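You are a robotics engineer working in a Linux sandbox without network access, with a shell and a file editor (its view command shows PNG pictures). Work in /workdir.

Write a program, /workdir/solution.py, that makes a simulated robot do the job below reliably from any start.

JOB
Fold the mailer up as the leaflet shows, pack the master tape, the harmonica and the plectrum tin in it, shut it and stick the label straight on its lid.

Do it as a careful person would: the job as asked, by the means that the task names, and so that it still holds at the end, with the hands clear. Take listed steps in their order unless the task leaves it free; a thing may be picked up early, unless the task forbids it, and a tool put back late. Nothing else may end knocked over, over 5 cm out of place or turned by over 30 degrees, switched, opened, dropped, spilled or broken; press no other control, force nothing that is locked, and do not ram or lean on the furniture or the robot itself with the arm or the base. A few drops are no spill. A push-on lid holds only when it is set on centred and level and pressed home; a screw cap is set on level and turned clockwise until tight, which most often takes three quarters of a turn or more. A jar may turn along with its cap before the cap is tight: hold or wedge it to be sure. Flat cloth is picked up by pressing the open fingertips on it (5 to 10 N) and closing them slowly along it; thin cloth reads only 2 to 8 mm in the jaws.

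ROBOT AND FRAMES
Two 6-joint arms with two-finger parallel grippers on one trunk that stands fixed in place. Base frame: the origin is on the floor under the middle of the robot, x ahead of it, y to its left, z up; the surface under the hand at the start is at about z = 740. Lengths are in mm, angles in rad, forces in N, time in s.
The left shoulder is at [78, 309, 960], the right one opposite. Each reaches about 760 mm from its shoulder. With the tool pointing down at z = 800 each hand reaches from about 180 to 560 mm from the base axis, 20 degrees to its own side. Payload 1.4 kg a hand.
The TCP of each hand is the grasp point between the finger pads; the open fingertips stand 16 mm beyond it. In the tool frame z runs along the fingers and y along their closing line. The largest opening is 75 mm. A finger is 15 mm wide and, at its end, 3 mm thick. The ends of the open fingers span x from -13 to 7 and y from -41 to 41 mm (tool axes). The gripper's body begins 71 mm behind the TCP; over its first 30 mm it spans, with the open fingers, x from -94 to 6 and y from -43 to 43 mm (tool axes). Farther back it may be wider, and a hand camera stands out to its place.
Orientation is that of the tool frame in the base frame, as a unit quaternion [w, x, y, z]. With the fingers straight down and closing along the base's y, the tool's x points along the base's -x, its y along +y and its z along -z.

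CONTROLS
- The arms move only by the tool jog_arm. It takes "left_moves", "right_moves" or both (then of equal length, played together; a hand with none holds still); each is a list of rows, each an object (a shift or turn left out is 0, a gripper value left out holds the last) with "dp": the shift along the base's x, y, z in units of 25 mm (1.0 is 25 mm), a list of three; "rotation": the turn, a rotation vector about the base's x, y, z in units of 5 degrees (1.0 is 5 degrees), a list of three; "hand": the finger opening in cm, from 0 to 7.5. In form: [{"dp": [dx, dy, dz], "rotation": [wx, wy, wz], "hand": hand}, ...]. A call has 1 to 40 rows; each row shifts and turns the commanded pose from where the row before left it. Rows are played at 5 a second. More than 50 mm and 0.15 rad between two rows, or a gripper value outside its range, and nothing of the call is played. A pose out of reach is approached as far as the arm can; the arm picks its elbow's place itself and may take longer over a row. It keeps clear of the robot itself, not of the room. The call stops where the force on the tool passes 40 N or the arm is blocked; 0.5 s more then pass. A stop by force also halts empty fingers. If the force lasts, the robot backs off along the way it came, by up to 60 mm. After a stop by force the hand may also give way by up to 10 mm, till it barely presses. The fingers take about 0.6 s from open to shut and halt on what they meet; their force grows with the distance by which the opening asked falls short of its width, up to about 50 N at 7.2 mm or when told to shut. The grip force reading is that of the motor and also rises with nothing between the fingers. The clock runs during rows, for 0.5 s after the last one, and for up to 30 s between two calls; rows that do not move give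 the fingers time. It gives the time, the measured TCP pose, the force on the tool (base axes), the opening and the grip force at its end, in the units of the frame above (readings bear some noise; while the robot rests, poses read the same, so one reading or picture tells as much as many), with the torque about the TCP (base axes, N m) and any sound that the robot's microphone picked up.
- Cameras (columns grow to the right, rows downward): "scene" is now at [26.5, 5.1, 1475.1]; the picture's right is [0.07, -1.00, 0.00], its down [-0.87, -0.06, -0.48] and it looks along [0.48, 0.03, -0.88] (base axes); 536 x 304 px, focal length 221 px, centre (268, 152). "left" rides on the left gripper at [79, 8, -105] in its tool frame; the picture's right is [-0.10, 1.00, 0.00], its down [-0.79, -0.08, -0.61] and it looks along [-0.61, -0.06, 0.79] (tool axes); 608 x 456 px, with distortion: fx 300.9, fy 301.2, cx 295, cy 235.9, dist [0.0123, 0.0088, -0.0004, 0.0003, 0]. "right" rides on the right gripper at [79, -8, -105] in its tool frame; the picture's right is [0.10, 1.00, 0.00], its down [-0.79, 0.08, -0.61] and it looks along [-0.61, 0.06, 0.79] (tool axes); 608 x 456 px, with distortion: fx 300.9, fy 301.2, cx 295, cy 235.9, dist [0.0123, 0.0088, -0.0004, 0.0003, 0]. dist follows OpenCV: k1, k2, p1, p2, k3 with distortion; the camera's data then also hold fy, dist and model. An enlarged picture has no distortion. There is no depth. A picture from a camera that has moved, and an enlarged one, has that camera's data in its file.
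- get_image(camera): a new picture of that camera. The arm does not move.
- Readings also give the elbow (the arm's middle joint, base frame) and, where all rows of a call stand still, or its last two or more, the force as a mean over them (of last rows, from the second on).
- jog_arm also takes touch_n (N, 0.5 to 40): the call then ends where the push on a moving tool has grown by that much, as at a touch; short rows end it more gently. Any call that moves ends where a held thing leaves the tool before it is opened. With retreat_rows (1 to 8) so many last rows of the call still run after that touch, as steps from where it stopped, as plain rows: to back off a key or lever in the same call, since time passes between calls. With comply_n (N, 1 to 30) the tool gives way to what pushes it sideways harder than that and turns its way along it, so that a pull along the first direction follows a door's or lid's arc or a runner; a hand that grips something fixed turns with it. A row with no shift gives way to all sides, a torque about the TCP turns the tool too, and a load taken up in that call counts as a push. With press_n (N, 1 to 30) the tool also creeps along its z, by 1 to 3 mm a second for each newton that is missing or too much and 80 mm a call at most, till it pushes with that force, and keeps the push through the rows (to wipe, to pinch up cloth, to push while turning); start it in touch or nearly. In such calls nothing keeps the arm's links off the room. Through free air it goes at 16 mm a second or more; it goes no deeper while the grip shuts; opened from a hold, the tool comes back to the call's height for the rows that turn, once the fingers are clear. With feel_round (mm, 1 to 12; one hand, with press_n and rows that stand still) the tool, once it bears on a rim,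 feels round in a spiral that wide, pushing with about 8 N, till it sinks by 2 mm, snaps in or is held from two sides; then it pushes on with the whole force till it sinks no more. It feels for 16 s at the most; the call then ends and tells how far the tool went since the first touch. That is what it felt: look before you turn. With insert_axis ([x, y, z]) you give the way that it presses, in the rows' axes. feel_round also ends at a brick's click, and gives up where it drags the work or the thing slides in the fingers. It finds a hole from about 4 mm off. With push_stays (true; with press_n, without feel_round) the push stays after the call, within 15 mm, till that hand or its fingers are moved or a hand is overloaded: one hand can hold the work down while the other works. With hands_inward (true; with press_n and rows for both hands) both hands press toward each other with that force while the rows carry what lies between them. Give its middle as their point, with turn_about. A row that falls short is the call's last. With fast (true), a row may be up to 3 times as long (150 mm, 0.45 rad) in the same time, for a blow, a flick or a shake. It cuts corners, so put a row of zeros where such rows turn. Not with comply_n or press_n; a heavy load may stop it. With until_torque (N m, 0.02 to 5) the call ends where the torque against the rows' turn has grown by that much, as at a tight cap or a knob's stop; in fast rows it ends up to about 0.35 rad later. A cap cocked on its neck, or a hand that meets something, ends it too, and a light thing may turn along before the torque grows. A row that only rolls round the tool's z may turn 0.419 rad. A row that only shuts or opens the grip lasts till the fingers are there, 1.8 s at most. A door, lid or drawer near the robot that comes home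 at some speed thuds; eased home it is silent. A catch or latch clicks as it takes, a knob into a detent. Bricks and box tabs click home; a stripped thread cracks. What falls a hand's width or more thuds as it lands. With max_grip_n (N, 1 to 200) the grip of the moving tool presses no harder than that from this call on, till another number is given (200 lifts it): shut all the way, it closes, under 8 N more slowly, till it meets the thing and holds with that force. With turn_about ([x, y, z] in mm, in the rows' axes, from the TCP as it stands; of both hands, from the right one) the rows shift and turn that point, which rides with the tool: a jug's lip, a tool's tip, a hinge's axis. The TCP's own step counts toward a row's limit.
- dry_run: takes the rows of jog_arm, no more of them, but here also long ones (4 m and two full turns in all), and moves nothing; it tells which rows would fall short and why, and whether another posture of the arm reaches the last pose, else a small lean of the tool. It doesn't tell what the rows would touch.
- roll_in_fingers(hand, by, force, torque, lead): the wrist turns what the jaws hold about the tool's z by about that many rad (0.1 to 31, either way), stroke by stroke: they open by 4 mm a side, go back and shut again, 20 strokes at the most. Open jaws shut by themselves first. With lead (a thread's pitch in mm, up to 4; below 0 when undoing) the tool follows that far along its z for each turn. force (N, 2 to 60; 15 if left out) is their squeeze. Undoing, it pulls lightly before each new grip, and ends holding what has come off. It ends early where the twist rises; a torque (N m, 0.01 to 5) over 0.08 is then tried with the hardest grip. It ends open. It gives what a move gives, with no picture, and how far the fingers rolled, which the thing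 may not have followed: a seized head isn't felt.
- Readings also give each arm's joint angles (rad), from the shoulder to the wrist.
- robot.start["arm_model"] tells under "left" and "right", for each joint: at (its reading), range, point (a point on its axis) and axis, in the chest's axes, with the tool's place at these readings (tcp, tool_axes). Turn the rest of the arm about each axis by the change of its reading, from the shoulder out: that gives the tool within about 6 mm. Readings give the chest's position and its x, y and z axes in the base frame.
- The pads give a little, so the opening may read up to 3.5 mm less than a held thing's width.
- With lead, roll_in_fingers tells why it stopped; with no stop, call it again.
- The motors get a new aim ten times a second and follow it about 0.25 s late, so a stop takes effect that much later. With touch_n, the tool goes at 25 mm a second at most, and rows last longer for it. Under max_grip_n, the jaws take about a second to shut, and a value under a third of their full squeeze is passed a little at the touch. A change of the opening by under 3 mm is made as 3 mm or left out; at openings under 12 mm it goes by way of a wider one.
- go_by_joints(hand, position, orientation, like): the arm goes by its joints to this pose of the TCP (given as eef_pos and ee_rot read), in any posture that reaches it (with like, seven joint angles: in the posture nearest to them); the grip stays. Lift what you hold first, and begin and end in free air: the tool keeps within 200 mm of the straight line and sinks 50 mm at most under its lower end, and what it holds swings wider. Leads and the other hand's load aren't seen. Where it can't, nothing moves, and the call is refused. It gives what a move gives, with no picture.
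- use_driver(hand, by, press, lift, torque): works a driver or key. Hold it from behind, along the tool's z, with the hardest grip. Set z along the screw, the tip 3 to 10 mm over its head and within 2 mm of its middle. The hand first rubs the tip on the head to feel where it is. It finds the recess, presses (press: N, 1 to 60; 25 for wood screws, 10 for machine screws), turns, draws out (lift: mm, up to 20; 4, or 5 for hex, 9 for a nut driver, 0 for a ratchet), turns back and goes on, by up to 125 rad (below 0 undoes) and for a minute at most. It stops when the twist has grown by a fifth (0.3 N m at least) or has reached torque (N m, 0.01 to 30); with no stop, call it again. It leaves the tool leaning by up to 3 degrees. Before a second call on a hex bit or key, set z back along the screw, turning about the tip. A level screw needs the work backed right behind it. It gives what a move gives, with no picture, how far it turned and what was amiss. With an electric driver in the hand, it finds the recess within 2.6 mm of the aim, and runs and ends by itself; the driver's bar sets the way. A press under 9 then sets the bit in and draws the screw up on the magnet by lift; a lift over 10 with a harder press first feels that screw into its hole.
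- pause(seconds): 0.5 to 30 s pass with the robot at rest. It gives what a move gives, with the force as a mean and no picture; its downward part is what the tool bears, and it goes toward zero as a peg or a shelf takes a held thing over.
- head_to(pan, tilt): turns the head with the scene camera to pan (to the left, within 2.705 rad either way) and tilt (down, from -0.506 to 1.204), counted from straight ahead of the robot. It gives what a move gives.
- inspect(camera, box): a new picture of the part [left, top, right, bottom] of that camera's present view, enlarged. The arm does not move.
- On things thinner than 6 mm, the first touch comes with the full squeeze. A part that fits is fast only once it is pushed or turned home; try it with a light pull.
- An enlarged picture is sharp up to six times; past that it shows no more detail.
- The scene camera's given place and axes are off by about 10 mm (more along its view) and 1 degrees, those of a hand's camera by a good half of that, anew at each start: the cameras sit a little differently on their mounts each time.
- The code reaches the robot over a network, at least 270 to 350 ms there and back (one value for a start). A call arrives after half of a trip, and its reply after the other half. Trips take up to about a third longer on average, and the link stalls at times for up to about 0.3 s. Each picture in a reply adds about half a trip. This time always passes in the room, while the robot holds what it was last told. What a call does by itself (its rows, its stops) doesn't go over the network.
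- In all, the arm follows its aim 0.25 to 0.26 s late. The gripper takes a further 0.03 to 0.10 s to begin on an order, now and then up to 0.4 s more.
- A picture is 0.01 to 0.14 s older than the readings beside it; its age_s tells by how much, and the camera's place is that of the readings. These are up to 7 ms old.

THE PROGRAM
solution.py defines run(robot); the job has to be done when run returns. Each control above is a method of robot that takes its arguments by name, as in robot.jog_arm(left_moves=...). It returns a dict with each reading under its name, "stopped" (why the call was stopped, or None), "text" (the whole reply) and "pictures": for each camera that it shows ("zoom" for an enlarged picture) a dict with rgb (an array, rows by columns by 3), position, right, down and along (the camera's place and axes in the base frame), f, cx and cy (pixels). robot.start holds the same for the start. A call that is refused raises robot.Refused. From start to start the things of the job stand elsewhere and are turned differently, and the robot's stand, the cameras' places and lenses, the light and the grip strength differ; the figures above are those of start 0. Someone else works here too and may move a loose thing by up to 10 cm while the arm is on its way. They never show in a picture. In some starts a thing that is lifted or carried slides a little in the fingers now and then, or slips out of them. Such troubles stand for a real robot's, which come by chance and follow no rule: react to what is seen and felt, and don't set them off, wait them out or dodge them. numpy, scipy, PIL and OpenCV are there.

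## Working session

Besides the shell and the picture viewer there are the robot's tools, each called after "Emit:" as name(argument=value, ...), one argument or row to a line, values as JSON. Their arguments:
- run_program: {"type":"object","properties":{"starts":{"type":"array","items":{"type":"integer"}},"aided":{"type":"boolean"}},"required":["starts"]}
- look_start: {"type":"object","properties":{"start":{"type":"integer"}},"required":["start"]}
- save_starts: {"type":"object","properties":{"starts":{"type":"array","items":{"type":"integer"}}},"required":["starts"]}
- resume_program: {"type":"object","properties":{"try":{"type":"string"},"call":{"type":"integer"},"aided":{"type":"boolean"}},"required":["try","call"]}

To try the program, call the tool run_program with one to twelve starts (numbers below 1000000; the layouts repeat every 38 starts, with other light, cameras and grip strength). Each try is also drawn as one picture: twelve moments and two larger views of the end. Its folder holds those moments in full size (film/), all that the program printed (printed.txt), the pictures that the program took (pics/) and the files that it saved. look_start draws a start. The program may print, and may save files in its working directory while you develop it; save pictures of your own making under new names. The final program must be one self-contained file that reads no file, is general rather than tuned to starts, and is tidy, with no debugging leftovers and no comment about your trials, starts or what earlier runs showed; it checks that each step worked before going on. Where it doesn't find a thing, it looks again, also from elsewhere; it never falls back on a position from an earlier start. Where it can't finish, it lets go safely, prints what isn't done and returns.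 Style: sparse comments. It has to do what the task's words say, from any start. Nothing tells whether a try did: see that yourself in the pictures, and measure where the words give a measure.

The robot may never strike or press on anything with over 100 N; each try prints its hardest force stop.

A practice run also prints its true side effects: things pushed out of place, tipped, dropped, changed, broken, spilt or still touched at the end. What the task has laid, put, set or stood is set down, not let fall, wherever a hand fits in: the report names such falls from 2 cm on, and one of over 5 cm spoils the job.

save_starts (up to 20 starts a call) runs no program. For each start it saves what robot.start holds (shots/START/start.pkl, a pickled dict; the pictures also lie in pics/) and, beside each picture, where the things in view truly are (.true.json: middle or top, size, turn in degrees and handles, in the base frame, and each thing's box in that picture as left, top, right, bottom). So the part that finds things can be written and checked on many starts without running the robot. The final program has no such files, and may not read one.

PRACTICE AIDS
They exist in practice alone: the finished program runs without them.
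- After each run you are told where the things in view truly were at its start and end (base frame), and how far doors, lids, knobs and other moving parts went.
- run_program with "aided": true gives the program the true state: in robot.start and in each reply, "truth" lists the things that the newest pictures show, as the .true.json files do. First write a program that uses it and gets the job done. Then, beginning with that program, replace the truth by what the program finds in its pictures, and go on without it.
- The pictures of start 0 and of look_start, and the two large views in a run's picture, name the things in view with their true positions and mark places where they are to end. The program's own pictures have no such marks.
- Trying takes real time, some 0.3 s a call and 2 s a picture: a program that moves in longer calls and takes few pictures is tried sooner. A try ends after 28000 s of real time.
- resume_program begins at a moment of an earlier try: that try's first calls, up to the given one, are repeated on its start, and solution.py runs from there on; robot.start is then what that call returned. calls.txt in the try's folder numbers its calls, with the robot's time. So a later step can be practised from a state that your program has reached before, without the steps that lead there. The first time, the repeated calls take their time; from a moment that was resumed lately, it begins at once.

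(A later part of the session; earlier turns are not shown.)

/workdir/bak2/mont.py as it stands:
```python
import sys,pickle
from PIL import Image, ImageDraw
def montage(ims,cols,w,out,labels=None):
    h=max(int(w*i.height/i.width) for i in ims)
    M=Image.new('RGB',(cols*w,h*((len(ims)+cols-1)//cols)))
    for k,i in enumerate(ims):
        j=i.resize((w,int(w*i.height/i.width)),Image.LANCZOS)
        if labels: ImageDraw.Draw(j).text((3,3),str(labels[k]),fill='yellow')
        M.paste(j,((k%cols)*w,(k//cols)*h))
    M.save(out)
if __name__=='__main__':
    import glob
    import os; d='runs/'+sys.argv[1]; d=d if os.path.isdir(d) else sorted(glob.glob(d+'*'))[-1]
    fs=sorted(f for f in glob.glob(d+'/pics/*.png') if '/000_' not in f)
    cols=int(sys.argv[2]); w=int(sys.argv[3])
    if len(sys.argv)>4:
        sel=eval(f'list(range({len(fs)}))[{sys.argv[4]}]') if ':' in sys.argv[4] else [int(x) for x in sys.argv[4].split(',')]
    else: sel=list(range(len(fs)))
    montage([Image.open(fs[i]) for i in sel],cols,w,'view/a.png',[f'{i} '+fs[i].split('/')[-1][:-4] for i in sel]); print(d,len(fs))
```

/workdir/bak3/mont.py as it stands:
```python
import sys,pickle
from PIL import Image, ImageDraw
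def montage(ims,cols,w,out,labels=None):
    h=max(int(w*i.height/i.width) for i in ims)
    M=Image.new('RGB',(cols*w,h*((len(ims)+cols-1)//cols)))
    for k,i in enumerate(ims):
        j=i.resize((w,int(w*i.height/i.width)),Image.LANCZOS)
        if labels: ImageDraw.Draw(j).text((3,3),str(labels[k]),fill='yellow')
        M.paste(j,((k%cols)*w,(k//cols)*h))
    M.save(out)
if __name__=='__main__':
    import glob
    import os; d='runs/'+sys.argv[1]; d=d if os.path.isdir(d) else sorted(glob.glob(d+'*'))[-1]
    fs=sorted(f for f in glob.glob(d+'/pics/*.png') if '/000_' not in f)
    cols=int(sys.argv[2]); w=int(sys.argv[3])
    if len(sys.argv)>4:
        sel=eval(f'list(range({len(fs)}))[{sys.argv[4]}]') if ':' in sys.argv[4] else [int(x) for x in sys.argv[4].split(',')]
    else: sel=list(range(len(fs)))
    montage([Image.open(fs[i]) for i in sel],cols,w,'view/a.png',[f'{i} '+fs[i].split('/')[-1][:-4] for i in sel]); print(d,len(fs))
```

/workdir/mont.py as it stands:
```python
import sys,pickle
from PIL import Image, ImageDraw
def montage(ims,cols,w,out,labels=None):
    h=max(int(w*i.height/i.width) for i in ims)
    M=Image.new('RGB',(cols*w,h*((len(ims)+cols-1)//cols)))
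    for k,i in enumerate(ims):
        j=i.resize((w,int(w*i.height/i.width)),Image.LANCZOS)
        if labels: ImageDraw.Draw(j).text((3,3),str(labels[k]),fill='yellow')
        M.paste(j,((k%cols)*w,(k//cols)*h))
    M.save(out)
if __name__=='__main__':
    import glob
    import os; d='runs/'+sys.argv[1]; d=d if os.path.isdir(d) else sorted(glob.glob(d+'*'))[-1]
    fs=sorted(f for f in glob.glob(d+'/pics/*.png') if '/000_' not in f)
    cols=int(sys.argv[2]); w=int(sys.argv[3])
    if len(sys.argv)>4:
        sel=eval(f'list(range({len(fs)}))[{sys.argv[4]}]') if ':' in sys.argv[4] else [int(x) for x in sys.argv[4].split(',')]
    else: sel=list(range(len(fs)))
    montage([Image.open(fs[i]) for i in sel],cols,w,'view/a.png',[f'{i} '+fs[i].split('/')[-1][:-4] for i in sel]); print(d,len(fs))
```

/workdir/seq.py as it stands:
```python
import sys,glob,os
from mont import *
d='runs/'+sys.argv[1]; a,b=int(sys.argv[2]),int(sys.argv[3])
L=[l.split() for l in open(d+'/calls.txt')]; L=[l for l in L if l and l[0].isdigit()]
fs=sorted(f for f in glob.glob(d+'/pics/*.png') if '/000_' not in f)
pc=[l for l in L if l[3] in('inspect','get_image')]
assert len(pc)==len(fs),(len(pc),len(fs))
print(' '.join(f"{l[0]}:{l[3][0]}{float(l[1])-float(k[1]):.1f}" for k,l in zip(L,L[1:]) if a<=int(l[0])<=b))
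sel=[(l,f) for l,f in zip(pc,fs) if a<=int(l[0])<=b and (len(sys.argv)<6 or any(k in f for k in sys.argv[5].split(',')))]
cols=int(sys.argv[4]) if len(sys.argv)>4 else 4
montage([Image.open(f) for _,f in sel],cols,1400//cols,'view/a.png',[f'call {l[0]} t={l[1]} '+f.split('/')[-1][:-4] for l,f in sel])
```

View /workdir/view/a.png

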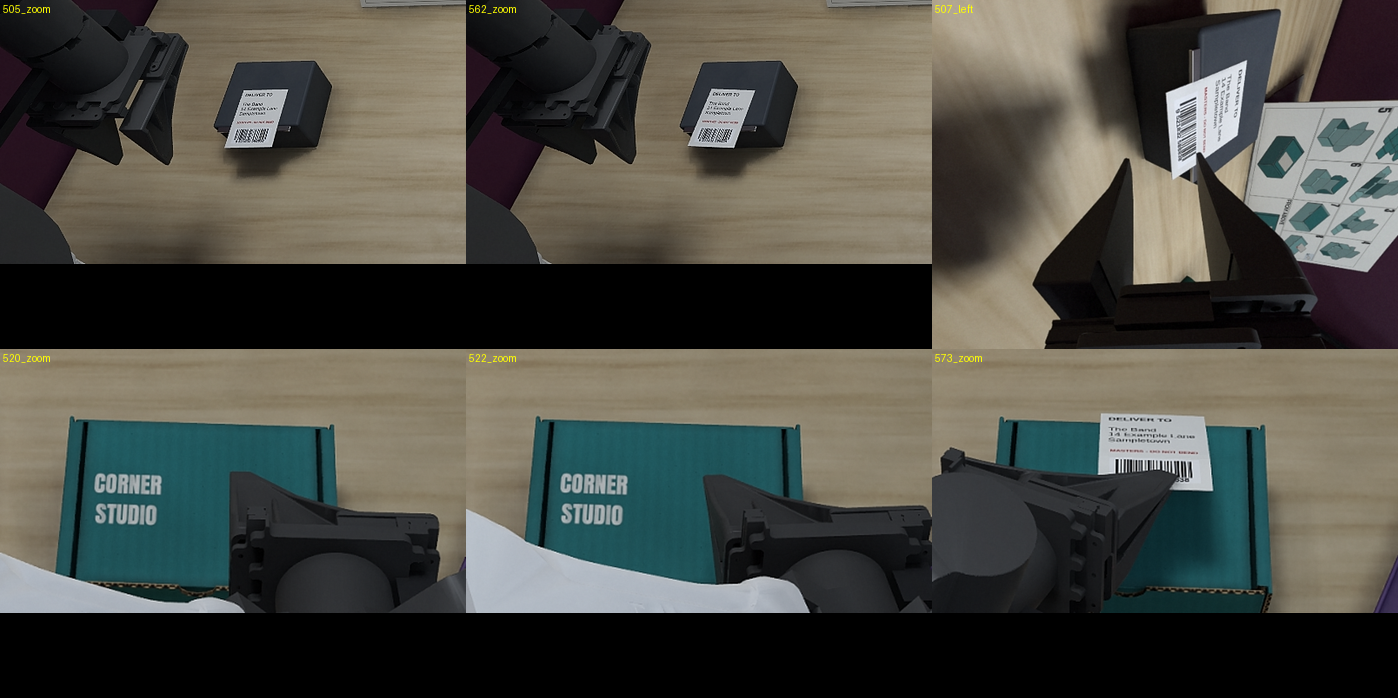

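```bash
cd /workdir; cat pack.py
```

```text
from lid import *

CORNER = np.array([6, 0, 16.])
LYING = TABLE + 12


def grasp_of(thing):
    """The hand in the frame of a thing that it holds across its width."""
    lean = 15 if thing is HARMONICA else 35
    return tip_pose((0, 0, 1.5 - thing.size[2] / 2), ry(-np.radians(lean)) @ tool_axes(DOWN, (-1, 0, 0)), CORNER)


def round_tray(rig, m):
    return np.vstack([m.cloud(), obstacles(rig, 'tray')])


def facing(rig, tree, thing, T):
    """The room for taking a thing, and its frame, end for end if that suits the hand better."""
    def room(T):
        G = T @ grasp_of(thing)
        return min(ROOM, *(room_at(tree, rig.right, P, thing.size[1] + 20) for P in (G, backed(G, 75), raised(G, 45))))
    return max(((room(F), F) for F in (T, T @ level(0, 0, 180, 0))), key=lambda o: o[0] + (o[1][:2, 0] @ unit(T[:2, 3] - (60, -300))))


def pull_tray(rig, m, grasp, goal):
    R, start = rig.right, rig.tray
    go(rig, m, R, backed(start @ grasp, 50), 22)
    rig.move({R: [backed(start @ grasp, 15), start @ grasp]}, push={R: [0 * UP, DOWN]}, speed=9, rest=1)
    rig.grip(R, 0, 3)
    check_pinch(R, 'rim of the tray')
    if rig.tray_home is None:
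        rig.tray_home = start
    rig.move({R: goal @ grasp}, speed=10, spin=3, rest=2)
    note_tray(rig, goal)
    rig.grip(R, 18, 2)
    rig.move({R: backed(goal @ grasp, 50)}, push={R: 0 * UP}, speed=15)


def plan_tray(rig, m, goals, things=()):
    """To which of the (cost, pose) goals the tray should go for these things on it to be in reach, and how to hold it on the way."""
    start = rig.tray

    def work(rig, m, grasp, goal):
        outline = apply(goal, filled(corners(TRAY)))
        if len(goals) > 1:
            rig.note(min(on_table(rig, goal[:3, 3]) - 50, outline[:, 0].min() - 160, rig.tree.query(outline)[0].min()))
        for thing, T in things:
            rig.note(facing(rig, rig.tree, thing, goal @ inv(start) @ T)[0])
        pull_tray(rig, m, grasp, goal)
    grasps = [(lean / 8, tip_pose((0, 147.5 * end, -2.5), rz(turn) @ ry(-np.radians(lean)) @ tool_axes(DOWN, (-1, 0, 0)), CORNER))
              for end, turn, lean in product((-1, 1), (0, np.pi), (0, 25))]
    options = [(a + b, (grasp, goal)) for (a, grasp), (b, goal) in product(grasps, goals)]
    return choose(rig, m, work, options, round_tray(rig, m))


def tray_shifts(rig, xs, ys, best=(0, 0)):
    return [(np.hypot(x - best[0], y - best[1]) / 15, pose((x, y, 0)) @ rig.tray) for x, y in product(xs, ys)]


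def within_reach(rig, m, thing, T):
    """The thing's frame for taking it; the tray is pulled first if the hand has no room where it lies."""
    room, T = facing(rig, cKDTree(round_tray(rig, m)), thing, T)
    log('reach', thing.name, room)
    if room < 12 and np.all(np.abs(apply(inv(rig.tray), T[:3, 3])[:2]) < (70, 150)):
        (grasp, goal), better = plan_tray(rig, m, tray_shifts(rig, range(-180, 121, 20), range(-90, 121, 30)), [(thing, T)])
        log('tray', (goal - rig.tray)[:2, 3], better)
        if better > room + 3:
            T = goal @ inv(rig.tray) @ T
            pull_tray(rig, m, grasp, goal)
            return facing(rig, cKDTree(round_tray(rig, m)), thing, T)[1]
    return T


def pick(rig, m, thing, T):
    R, grasp = rig.right, grasp_of(thing)
    for _ in range(4):
        T = within_reach(rig, m, thing, T)
        go(rig, m, R, backed(T @ grasp, 75), 75, rest=1)
        seen, found = spot(masked(rig.look('right'), m), thing, LYING, T[:3, 3], 130, expected=True)
        seen = seen @ level(0, 0, 180 * (seen[:3, 0] @ T[:3, 0] < 0), 0)
        shift, T = gap(seen, T), seen
        log('item', np.array(shift), rig.truth.get(thing.name, {}).get('centre'))
        if not found:
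            raise Failed('the %s is no longer where it was' % thing.name)
        if shift[0] < 18 and shift[1] < 12:
            break
    rig.move({R: [backed(T @ grasp, 45), backed(T @ grasp, 25)]}, grip={R: min(75, thing.size[1] + 26)}, speed=15)
    rig.move({R: T @ grasp}, speed=8, rest=1)
    rig.grip(R, 0, 6, max_grip_n=25)
    check_grip(R, thing)
    R.load, R.source = apply(inv(grasp), filled(corners(thing))), R.aim
    rig.move({R: [raised(T @ grasp, z) for z in (12, 45)]}, speed=12, rest=1)
    log('grip', R.opening)
    check_grip(R, thing)


def check_grip(a, thing):
    if a.opening < 10:
        raise Failed('the %s is not in the hand' % thing.name)


def put_in(rig, m, thing):
    """Lower the thing into the middle of the mailer until it rests on what is there."""
    R, height = rig.right, sum(t.size[2] for t in m.contents)
    place = level(0, 3, 90, 3 + height + thing.size[2] / 2)
    if thing is HARMONICA:
        place = level(0, 4, 180, 6 + height + thing.size[2] / 2) @ pose((0, 0, 0), rot((1, 0, 0), -15))

    def at(z, y=0):
        return m.T @ pose((0, y, z)) @ place @ grasp_of(thing)
    above = 88 - height
    go(rig, m, R, at(above + 10, -25), rest=1)
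    check_grip(R, thing)
    confirm(rig, m)
    rig.move({R: [at(above), at(25)]}, speed=12, rest=1)
    for z in range(0, -height - 15, -4):
        rig.move({R: at(z)}, speed=6, rest=1)
        log('down', z, R.at[2, 3] - R.aim[2, 3], R.opening, [rig.truth.get(thing.name, {}).get(k) for k in ('centre', 'yaw', 'tilt', 'foot_top_z')])
        if R.at[2, 3] - R.aim[2, 3] > 4:
            break
    check_grip(R, thing)
    R.load = R.load[:0]
    rig.move({R: at(z + 3)}, grip={R: R.opening + 10}, rest=3, max_grip_n=200)
    rig.move({R: [at(20), at(above), at(above + 10, -25)]}, speed=14)


def shows_inside(rig, m, thing):
    """How well the thing matches what the head sees in the mailer."""
    view = rig.zoom(apply(m.T, block((-85, 85), (-58, 58), (0, 72))))
    height = sum(t.size[2] for t in m.contents) + thing.size[2] / 2
    packed = thing._replace(inside=dict(thing.inside, teal=-.5), ring=thing.inside if thing is HARMONICA else {})
    _, match = search(view, packed, TABLE + height, m.T[:3, 3], 45)
    log('inside', thing.name, (inv(m.T) @ _)[:3, 3], yaw_of(inv(m.T) @ _), match)
    return match
```

View /workdir/runs/090_start166/film.png

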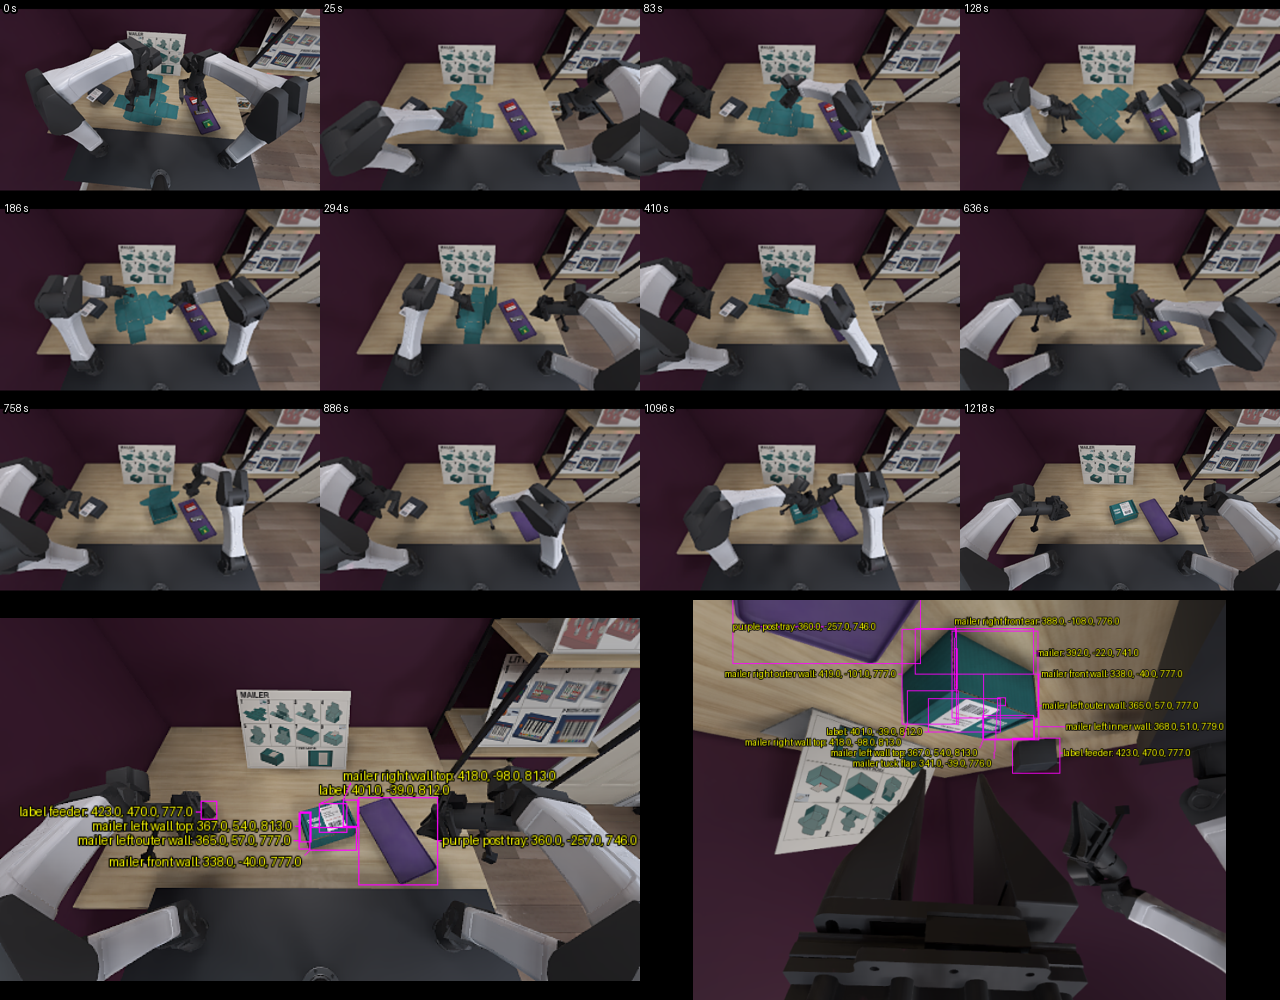

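```bash
cd /workdir && awk '$2>600 && $2<830 {printf "%s:%s ",$1,$2}' runs/090_start166/calls.txt | head -c 200; echo; a=$(awk '$2>670 {print $1; exit}' runs/090_start166/calls.txt); b=$(awk '$2>815 {print $1; exit}' runs/090_start166/calls.txt); echo $a $b; python3 seq.py 090_start166 $a $b 5 zoom,right | head -c 1500
```

```text
243:601.8 244:603.4 245:605.4 246:607.8 247:609.3 248:611.1 249:613.1 250:614.9 251:616.4 252:618.0 253:620.1 254:623.8 255:627.3 256:628.7 257:630.6 258:632.2 259:633.8 260:635.8 261:636.9 262:640.9 
276 344
276:j2.2 277:j1.6 278:j1.3 279:j5.7 280:i0.4 281:g0.4 282:g0.5 283:j4.4 284:i0.3 285:i0.5 286:i0.6 287:j8.8 288:g0.3 289:j2.1 290:j1.8 291:j3.3 292:j1.8 293:j7.2 294:i0.4 295:g0.5 296:g0.4 297:j7.0 298:j2.2 299:j1.7 300:j1.6 301:j2.3 302:j1.8 303:j1.2 304:j5.7 305:j3.3 306:j3.2 307:i0.3 308:g0.5 309:g0.4 310:j2.2 311:i0.3 312:i0.5 313:i0.6 314:j9.8 315:j2.2 316:j1.8 317:j2.5 318:j1.6 319:j1.6 320:j7.3 321:g0.3 322:j1.9 323:j1.9 324:j3.2 325:j1.9 326:j7.1 327:i0.3 328:g0.5 329:g0.4 330:j3.6 331:j2.1 332:j1.2 333:j1.2 334:j1.7 335:j2.7 336:j4.9 337:i0.3 338:g0.5 339:i0.8 340:j1.5 341:i0.3 342:i0.6 343:i0.5 344:j3.6
```

View /workdir/view/a.png

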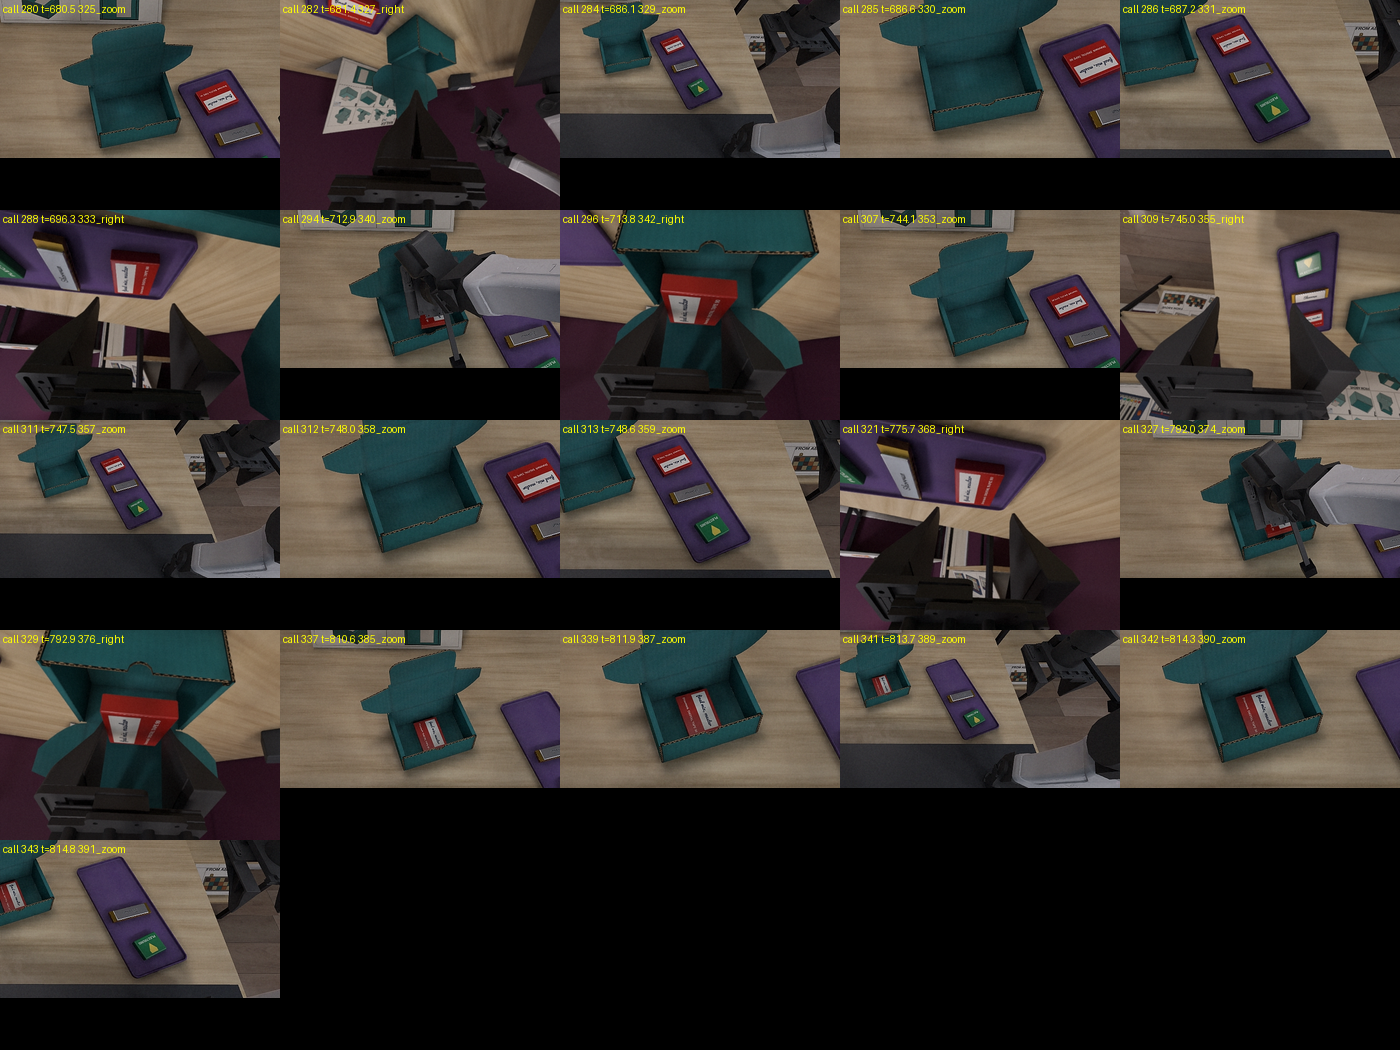

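```bash
cd /workdir && python3 seq.py 090_start166 250 288 4 zoom,right,left | head -c 1500; ls runs/090_start166/film; python3 - <<'E'
from mont import *
import glob
fs=sorted(glob.glob('runs/090_start166/film/*'))
print(fs)
E
```

```text
250:j1.8 251:j1.5 252:j1.6 253:j2.1 254:j3.7 255:j3.5 256:j1.4 257:j1.9 258:j1.6 259:j1.6 260:j2.0 261:g1.1 262:j4.0 263:i0.3 264:g0.5 265:g0.5 266:j4.3 267:i0.4 268:i0.5 269:i0.6 270:j9.9 271:g0.3 272:j2.0 273:j1.8 274:j5.6 275:j1.7 276:j2.2 277:j1.6 278:j1.3 279:j5.7 280:i0.4 281:g0.4 282:g0.5 283:j4.4 284:i0.3 285:i0.5 286:i0.6 287:j8.8 288:g0.3
00_0s.png
01_25s.png
02_83s.png
03_128s.png
04_186s.png
05_294s.png
06_410s.png
07_636s.png
08_758s.png
09_886s.png
10_1096s.png
11_1218s.png
['runs/090_start166/film/00_0s.png', 'runs/090_start166/film/01_25s.png', 'runs/090_start166/film/02_83s.png', 'runs/090_start166/film/03_128s.png', 'runs/090_start166/film/04_186s.png', 'runs/090_start166/film/05_294s.png', 'runs/090_start166/film/06_410s.png', 'runs/090_start166/film/07_636s.png', 'runs/090_start166/film/08_758s.png', 'runs/090_start166/film/09_886s.png', 'runs/090_start166/film/10_1096s.png', 'runs/090_start166/film/11_1218s.png']
```

View /workdir/view/a.png

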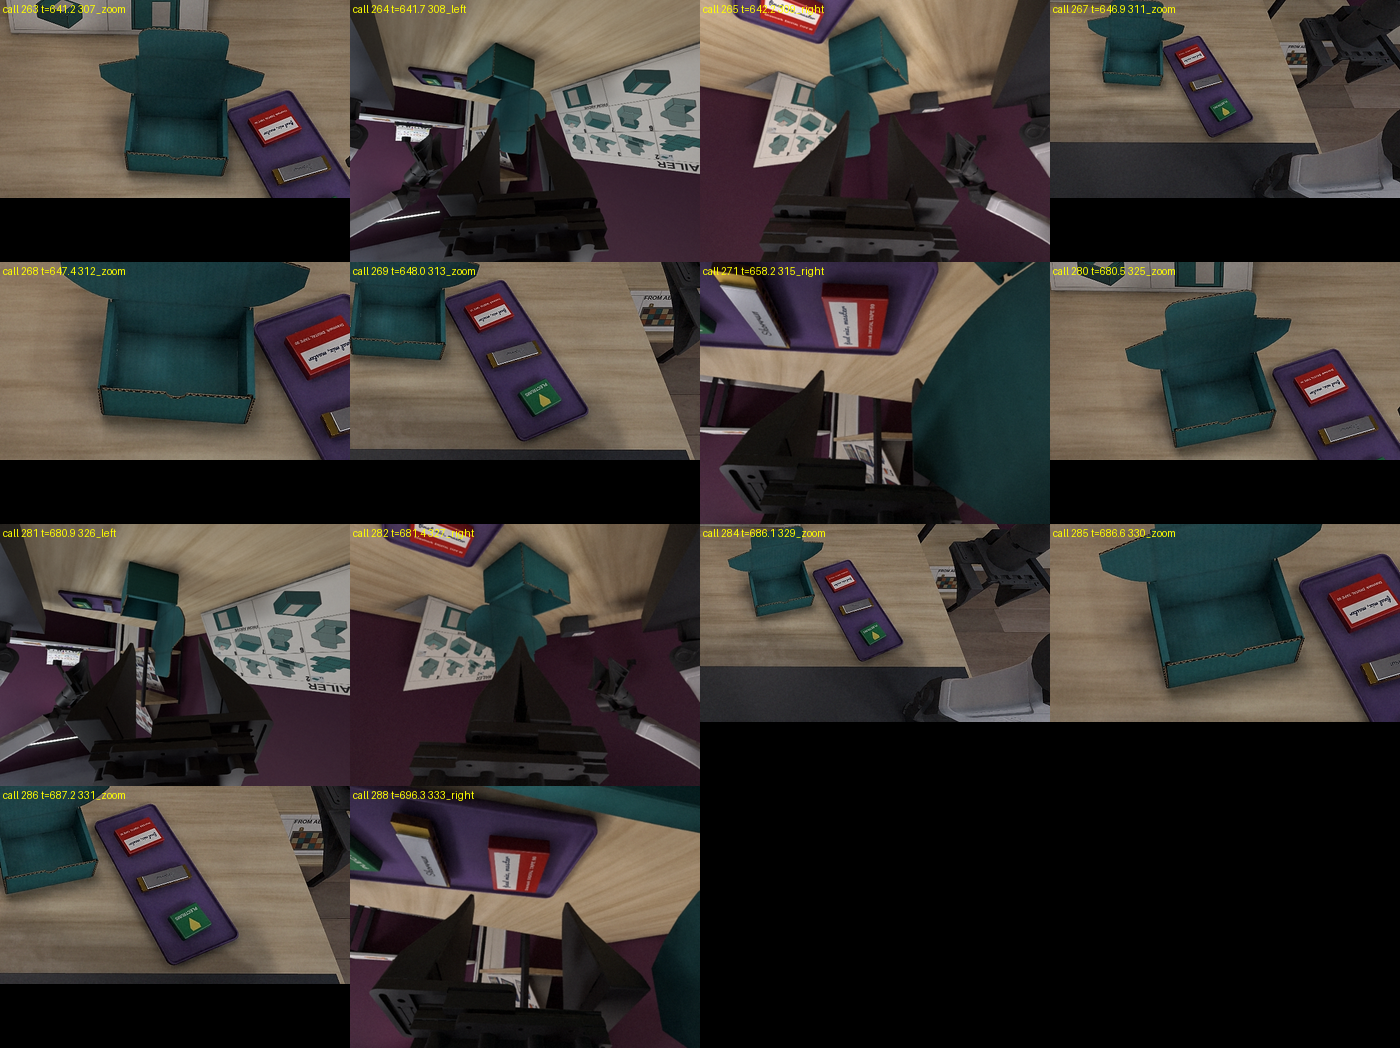

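```bash
cd /workdir; cat plan.py; cat p1.py | head -70; ls
```

```text
from room import *
from copy import copy
from itertools import product

ROOM = 25
PRESS_SPOTS = np.array([(x, y, 2) for x, y in both_sides([(190, 0), (135, 0), (85, -85), (85, 85), (80, 185),
                                                            (30, 255), (35, -85), (35, 160), (50, 0)])])


def hand_axes(a, out=0, near=0, spin=0):
    """Fingers down, camera toward the robot; then spun, leaned toward the robot and leaned to the arm's own side."""
    out, near, spin = np.radians([out * a.side, near, spin * a.side])
    return rx(-out) @ ry(-near) @ rz(-spin) @ tool_axes(DOWN, (-1, 0, 0))


def tip_pose(point, R, tip=TIP):
    return pose(np.array(point, float) - R @ tip, R)


def raised(T, by):
    return pose(UP * by) @ T


def backed(T, by):
    return T @ pose((0, 0, -by))


def go(rig, m, a, T, opening=None, **options):
    rig.travel(a, T, np.vstack([m.cloud(), obstacles(rig)]), opening, **options)


def stand_by(rig, m, *arms):
    for a in arms or rig.arms:
        go(rig, m, a, tip_pose((290, 260 * a.side, TABLE + 200), hand_axes(a, 46, 22, 60)), rest=1)


def room_at(tree, a, T, opening=0, push=0 * UP, margin=0):
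    """The least room in mm that a hand has: to things, to the robot's body and, at 3 mm a degree, to the joints' limits."""
    q, play = a.joints_for(T)
    u, hand = q + a.yielding(q, push), arm_points(a.hand, ik(a.hand, T)[0], opening, 2)
    return min(3 * np.degrees(min(play, (u - Q_LOW).min(), (Q_HIGH - u).min())),
               body_room(chain(a.hand, u)[2]) + 5, tree.query(hand, distance_upper_bound=ROOM + margin)[0].min() - margin)


def spare_reach(a, T):
    """How far the arm is from being stretched out, where its friction makes fine moves jump."""
    _, shoulder, elbow, wrist = chain(a.hand, a.joints_for(T)[0])[0][:4]
    return np.linalg.norm(elbow - shoulder) + np.linalg.norm(wrist - elbow) - np.linalg.norm(wrist - shoulder)


class Cramped(Exception):
    pass


class Phantom(Arm):
    at = property(lambda self: self.aim)


class Rehearsal:
    """Stands in for the rig: moves nothing, and keeps the least room that a piece of work leaves."""

    def __init__(self, rig, m, tree, needed):
        vars(self).update(vars(rig), things=dict(rig.things), m=m, tree=tree, needed=needed, room=ROOM, heard=0)
        self.left, self.right = self.arms = [copy(a) for a in rig.arms]
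        for a in self.arms:
            a.__class__ = Phantom

    @property
    def clicks(self):
        self.heard += 2
        return self.heard

    def angles(self): return ''  # dev

    def note(self, room):
        self.room = min(self.room, room)
        if self.room <= self.needed:
            raise Cramped

    def move(self, goals, grip=None, push=None, **_):
        for a, opening in (grip or {}).items():
            self.grip(a, np.max(opening))
        for a, poses in goals.items():
            poses, pushes = np.reshape(poses, (-1, 4, 4)), np.reshape((push or {}).get(a, a.push), (-1, 3))
            for i, T in enumerate(poses):
                a.aim, a.push = T, pushes[min(i, len(pushes) - 1)]
                self.note(room_at(self.tree, a, T, a.opening, a.push))

    def travel(self, a, goal, _, opening=None, **__):
        self.move({a: goal}, {a: a.opening if opening is None else opening}, {a: 0 * UP})

    def lead(self, a, steps, *_, **__):
        for T, push in steps:
            self.move({a: T}, push={a: push})
            self.note(spare_reach(a, T))

    def grip(self, a, opening, *_, **__):
        a.opening = max(opening, 5)


def choose(rig, m, work, options, things=None):
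    """Rehearse the work for (cost, arguments) options; returns the arguments that leave most room for their cost, and that room."""
    tree, best = cKDTree(obstacles(rig) if things is None else things), (-np.inf, None, None)
    for cost, arguments in sorted(options, key=lambda o: o[0]):
        if ROOM - cost <= best[0]:
            break
        trial = Rehearsal(rig, Mailer(m.T, m.angles), tree, best[0] + cost)
        try:
            work(trial, trial.m, *arguments)
            best = (trial.room - cost, arguments, trial.room)
        except Cramped:
            pass
    return best[1:]


def places(x, y, yaw, turns=(-10, -5, 0, 5, 10)):
    return [(np.linalg.norm((dx, dy / 2, 4 * turn)) / 8, level(x + dx, y + dy, yaw + turn))
            for dx, dy, turn in product(range(-45, 46, 15), range(-160, 161, 20), turns)]


def place_for(rig, m, options, *steps, things=None):
    """Where the mailer should stand for these steps, and the room that it leaves there."""
    def work(rig, m, T):
        m.T = T
        rig.note(on_table(rig, T[:3, 3]) - 40)
        rig.note(rig.tree.query(m.cloud()[::2], distance_upper_bound=ROOM)[0].min() + 5)
        for step in steps:
            step(rig, m)
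    (T,), room = choose(rig, m, work, [(cost, (T,)) for cost, T in options], things)
    log('place', len(options), T[:2, 3], yaw_of(T), 'room', room)
    return T, room


def slide_path(rig, m, goal):
    """Poses that lead the mailer to the goal, turning it about its middle, clear of the things round it."""
    shape = apply(inv(m.T), m.cloud())[::3]
    middle, tree = shape.mean(0) * (1, 1, 0), cKDTree(obstacles(rig, 'walls'))
    ends, paths = [apply(T, middle)[:2] for T in (m.T, goal)], []
    least = wrap(yaw_of(goal) - yaw_of(m.T))
    for turn in (least, least - 360 * np.sign(least))[:1 + (abs(least) > 100)]:
        yaws = yaw_of(m.T) + np.linspace(0, turn, int(max(abs(turn) / 9, gap(goal, m.T)[0] / 30)) + 3)

        def poses(x):
            return [level(*p, yaw) @ pose(-middle) for p, yaw in zip([*x.reshape(-1, 2), ends[1]], yaws[1:])]

        def costs(x):
            near = [np.maximum(25 - tree.query(apply(T, shape), distance_upper_bound=25)[0], 0) for T in poses(x)]
            return np.r_[np.diff([ends[0], *x.reshape(-1, 2), ends[1]], axis=0).ravel(), np.linalg.norm(near, 4, axis=1)]
        result = least_squares(costs, np.linspace(*ends, len(yaws))[1:-1].ravel(), diff_step=3e-3, max_nfev=8)
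        paths.append((result.cost + 20 * abs(turn), poses(result.x)))
    return min(paths, key=lambda p: p[0])[1]


def pressing(a, p):
    """The shut fingers lean so that the edge of one pad lies on the card."""
    x, y = p[0] - 60, p[1] * a.side - 300
    heading = np.clip(np.degrees(np.arctan2(y, x)) - np.interp(np.hypot(x, y), (200, 500), (90, 0)), -90, 15)
    return tip_pose(p, rot(UP, (heading + 90) * a.side) @ hand_axes(a, 42))


def press_spots(rig, m, path):
    """How far along the path two fingertips can lead the flat blank in one go, and their poses on the way."""
    tree = cKDTree(obstacles(rig))
    tracks = np.array([apply(T, PRESS_SPOTS) for T in (m.T, *path[:6])])

    pushes = np.stack([drag_forces(track) for track in tracks.swapaxes(0, 1)], 1)

    def room(a, p, push):
        T = pressing(a, p)
        strain = np.linalg.norm(a.compliance(ik(a.hand, T)[0], 0 * TIP) @ (11 * DOWN))
        return min(room_at(tree, a, T, 0, push), room_at(tree, a, T, 0, 11 * DOWN), on_table(rig, p) - 10, 15 - (strain - STRAIN) / 4)
    fits = [np.minimum.accumulate([[room(a, *spot) for spot in zip(*stage)] for stage in zip(tracks, pushes)]) for a in rig.arms]
    apart = np.minimum.accumulate(tracks[:, :, None, 1] - tracks[:, None, :, 1])
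    worth = (np.minimum(np.minimum(fits[0][:, :, None], fits[1][:, None]), 15) * 20
             + np.linalg.norm(PRESS_SPOTS[:, None] - PRESS_SPOTS, axis=2))
    worth = (worth + apart.clip(None, 250) / 3 + 40 * np.arange(len(worth))[:, None, None])[1:]
    for n, i, j in zip(*np.unravel_index(np.argsort(-worth, None), worth.shape)):
        if apart[n + 1, i, j] > 40 and all(hand_gap(rig, *map(pressing, rig.arms, track[[i, j]])) > 45 for track in tracks[:n + 2]):
            log('spots', n + 1, len(path), PRESS_SPOTS[i], PRESS_SPOTS[j], fits[0][n + 1, i], fits[1][n + 1, j], apart[n + 1, i, j])
            return path[n], {a: [pressing(a, p) for p in tracks[:n + 2, k]] for a, k in zip(rig.arms, (i, j))}
    raise Failed('the hands found no room on the blank')


def hand_gap(rig, *poses):
    left, right = (arm_points(a.hand, ik(a.hand, T)[0], 0) for a, T in zip(rig.arms, poses))
    return cKDTree(left).query(right, distance_upper_bound=60)[0].min()


def drag_forces(track):
    return np.array([11 * (DOWN + .5 * unit(d + 1e-6)) for d in np.gradient(track, axis=0)])


def drag(rig, poses):
    """Press the fingertips on the card and slide it over the table."""
    rig.move({a: raised(p[0], 14) for a, p in poses.items()}, speed=20)
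    rig.move({a: [p[0]] * 2 for a, p in poses.items()}, push={a: [DOWN * 0, DOWN * 11] for a in poses}, speed=6, rest=1)
    rig.move(poses, push={a: drag_forces([apply(T, TIP) for T in p]) for a, p in poses.items()}, speed=11, rest=2)
    rig.move({a: [raised(p[-1], z) for z in (0, 6, 70)] for a, p in poses.items()}, push={a: [DOWN * 2, DOWN * 0] for a in poses}, speed=20)
from c3 import *
import time,sys
import see, room, plan, cal, task, lid, pack, label, job
from job import *
for mod in (see, room, cal, task, lid, pack, label, job): mod.log=lambda *a:0
plan.log=print
def scene(s):
    g,v=start_view(s); survey(g,v); t=layout(s); g.truth={}
    if len(g.things['leaflet'])<2000: g.things['leaflet']=np.vstack([g.things['leaflet'],filled(block((800,801),(-200,200),(740,1100)))])
    a=np.array(t['master tape']['centre']); h=np.array(t['harmonica']['centre'])
    p=t.get('purple post tray'); note_tray(g,level(*p['centre'][:2],p['yaw']-90*(p['size'][0]>200),748) if p else level(*h[:2],np.degrees(np.arctan2(*(a-h)[1::-1]))+90,748))
    note_label(g,level(*t['label']['centre'][:2],t['label']['yaw'],815))
    return g,Mailer(level(*t['mailer']['centre'][:2],t['mailer']['yaw'])),t
FULL=lambda n:{k+n:90 for k in ('outer','top','inner','fear','bear')}
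if __name__=='__main__':
  for s in map(int,sys.argv[1:]):
    g,m,t=scene(s); t0=time.time(); o=[]
    plan.log=lambda *a:o.append(f'{a[2].round().astype(int)} {a[3]:.0f} r{a[5]:.0f}' if a[0]=='place' else f'({a[1]}/{a[2]} {a[5]:.0f} {a[6]:.0f} {a[7]:.0f})')
    goal,_=place_for(g,m,places(408,71,179),fold_back_wall); worst=99; tree=cKDTree(obstacles(g))
    for _ in range(9):
        if gap(goal,m.T)[0]<1 and gap(goal,m.T)[1]<1: break
        path=slide_path(g,m,goal); end,poses=press_spots(g,m,path)
        for T in path[:len(poses[g.left])-1]: m.T=T; worst=min(worst,tree.query(m.cloud())[0].min())
    o.append(f'w{worst:.0f}')
    print(s,' | '.join(o),'%.0fs'%(time.time()-t0),flush=True)
__pycache__
an1.pkl
an1.py
an10.py
an11.py
an12.py
an2.py
an3.py
an4.py
an5.py
an6.py
an7.py
an8.py
an9.py
arm.py
b1.py
b2.py
bak1
bak2
bak3
bak4
bak5
bak6
bak7
bak8
build.py
c1.py
c2.py
c3.py
c4.py
c5.py
cal.py
check.py
d1.py
d2.py
d3.py
d4.py
d5.py
dev.py
dev2.py
devrun.py
draw.py
ed.py
ends.py
ends.sh
f1.py
f2.py
f3.py
fake.py
final.py
foot.py
geo.py
inject.py
inside.py
job.py
kin.py
label.py
layouts.py
lg.sh
lid.py
log.txt
model.py
mont.py
o1.txt
o2.txt
opt.py
p1.py
p2.py
p3.py
p4.py
p5.py
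pack.py
pics
plan.py
q1.py
r1.py
recs.py
rect.py
rig.py
room.py
rr.py
runs
see.py
seq.py
shots
slots
solution.py
start0
start21.py
sv.py
t1.py
t2.py
t3.py
t4.py
t5.py
t6.py
t7.py
task.py
tv.py
view
w1.py
w2.py
w3.py
w4.py
w5.py
w6.py
w7.py
w8.py
x1.py
x2.py
x3.py
y1.py
y2.py
y3.py
z1.py
z2.py
z3.py
```

```bash
cd /workdir && cat geo.py; sed -n 1,35p see.py; sed -n 64,140p see.py
```

```text
from rig import *

EDGE = np.array([-7, 2.8, 13.])


def flap_axes(lean, twist, spin, way):
    """Fingers down and closing across a crease; then spun, twisted along the crease and leaned outward (degrees)."""
    lean, twist, spin = np.radians([lean, twist * way, spin * way])
    return ry(lean) @ rx(twist) @ rz(spin) @ tool_axes(DOWN, (0, -way, 0))


def placed(frame, point, R, tip=TIP):
    R = frame[:3, :3] @ R
    return pose(apply(frame, point) - R @ tip, R)


def crease(box, x, y, outward):
    return box @ level(x, y, outward, 1.5)


def polar(angle, r, y=0., behind=0.):
    return ry(-np.radians(angle)) @ (r, y, -behind)
from geo import *
from collections import namedtuple

Thing = namedtuple('Thing', 'name size inside ring')
GROUND = dict(other=1, purple=0, wood=0, dark=.3, brown=.3, maroon=.3)
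TAPE = Thing('master tape', (80, 58, 16), dict(red=1, maroon=.8, white=.4, grey=.4, brown=.3), dict(GROUND, maroon=.7))
TIN = Thing('plectrum tin', (60, 46, 16), dict(green=1, yellow=1, teal=.7, white=.35, grey=.35), GROUND)
HARMONICA = Thing('harmonica', (100, 27, 18), dict(white=1, grey=1, yellow=.8, brown=.8, dark=.3), dict(GROUND, dark=.7))
LABEL = Thing('label', (64, 90, 0), dict(white=1, grey=-.2), dict(white=1, teal=.3))
TRAY = Thing('tray', (138, 298, 8), dict(purple=1, red=.5, green=.5, white=.2, grey=.2, yellow=.3, brown=.2), dict(purple=1, maroon=1))


def corners(thing):
    x, y, z = np.array(thing.size) / 2
    return block((-x, x), (-y, y), (-z, z))


def search(view, thing, z, near, reach):
    """The best place for a level thing whose middle is at height z, and how well it matches there."""
    step, half = min(thing.size[:2]) / 16, np.array(thing.size[:2]) / 2
    n = int(np.linalg.norm(half) / step) + 8
    points = grid(np.subtract(near[:2], reach + n * step), np.add(near[:2], reach + n * step), step, z + thing.size[2] / 2)
    uv = view.project(points)
    inside, ring = ((view.sample(view.weighed(**w), uv) * view.inside(uv)).astype('f4')
                    for w in (dict(thing.inside, other=-.5), thing.ring))
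    cells = grid((-n, -n), (n + 1, n + 1), 1, 0) * step
    best = (-9,)
    for yaw in range(0, 180, 6):
        out = (np.abs(cells @ rz(np.radians(yaw)))[..., :2] - half).max(-1) / step
        a, b = ((mask / mask.sum()).astype('f4') for mask in (out < 0, (out > 3) & (out < 6)))
        _, value, _, (i, j) = cv2.minMaxLoc(cv2.matchTemplate(inside, a, cv2.TM_CCORR) - cv2.matchTemplate(ring, b, cv2.TM_CCORR))
        best = max(best, (value, *points[j + n, i + n, :2], yaw))
    return level(*best[1:], z), best[0]


def spot(view, thing, z, near, reach, expected=False):
    """Where the thing is, and whether its colours and its outline agree well enough with the picture."""
    T, match = search(view, thing, z, near, reach)
    T, share = fit_block(view, thing, lambda x: T @ level(*x, 0), (15, 15, 15))
    log('spot', thing.name, T[:3, 3], yaw_of(T), match, share)
    return T, match + share / 2 > (.45 if expected and np.linalg.norm(T[:2, 3] - near[:2]) < 15 else .65)
```

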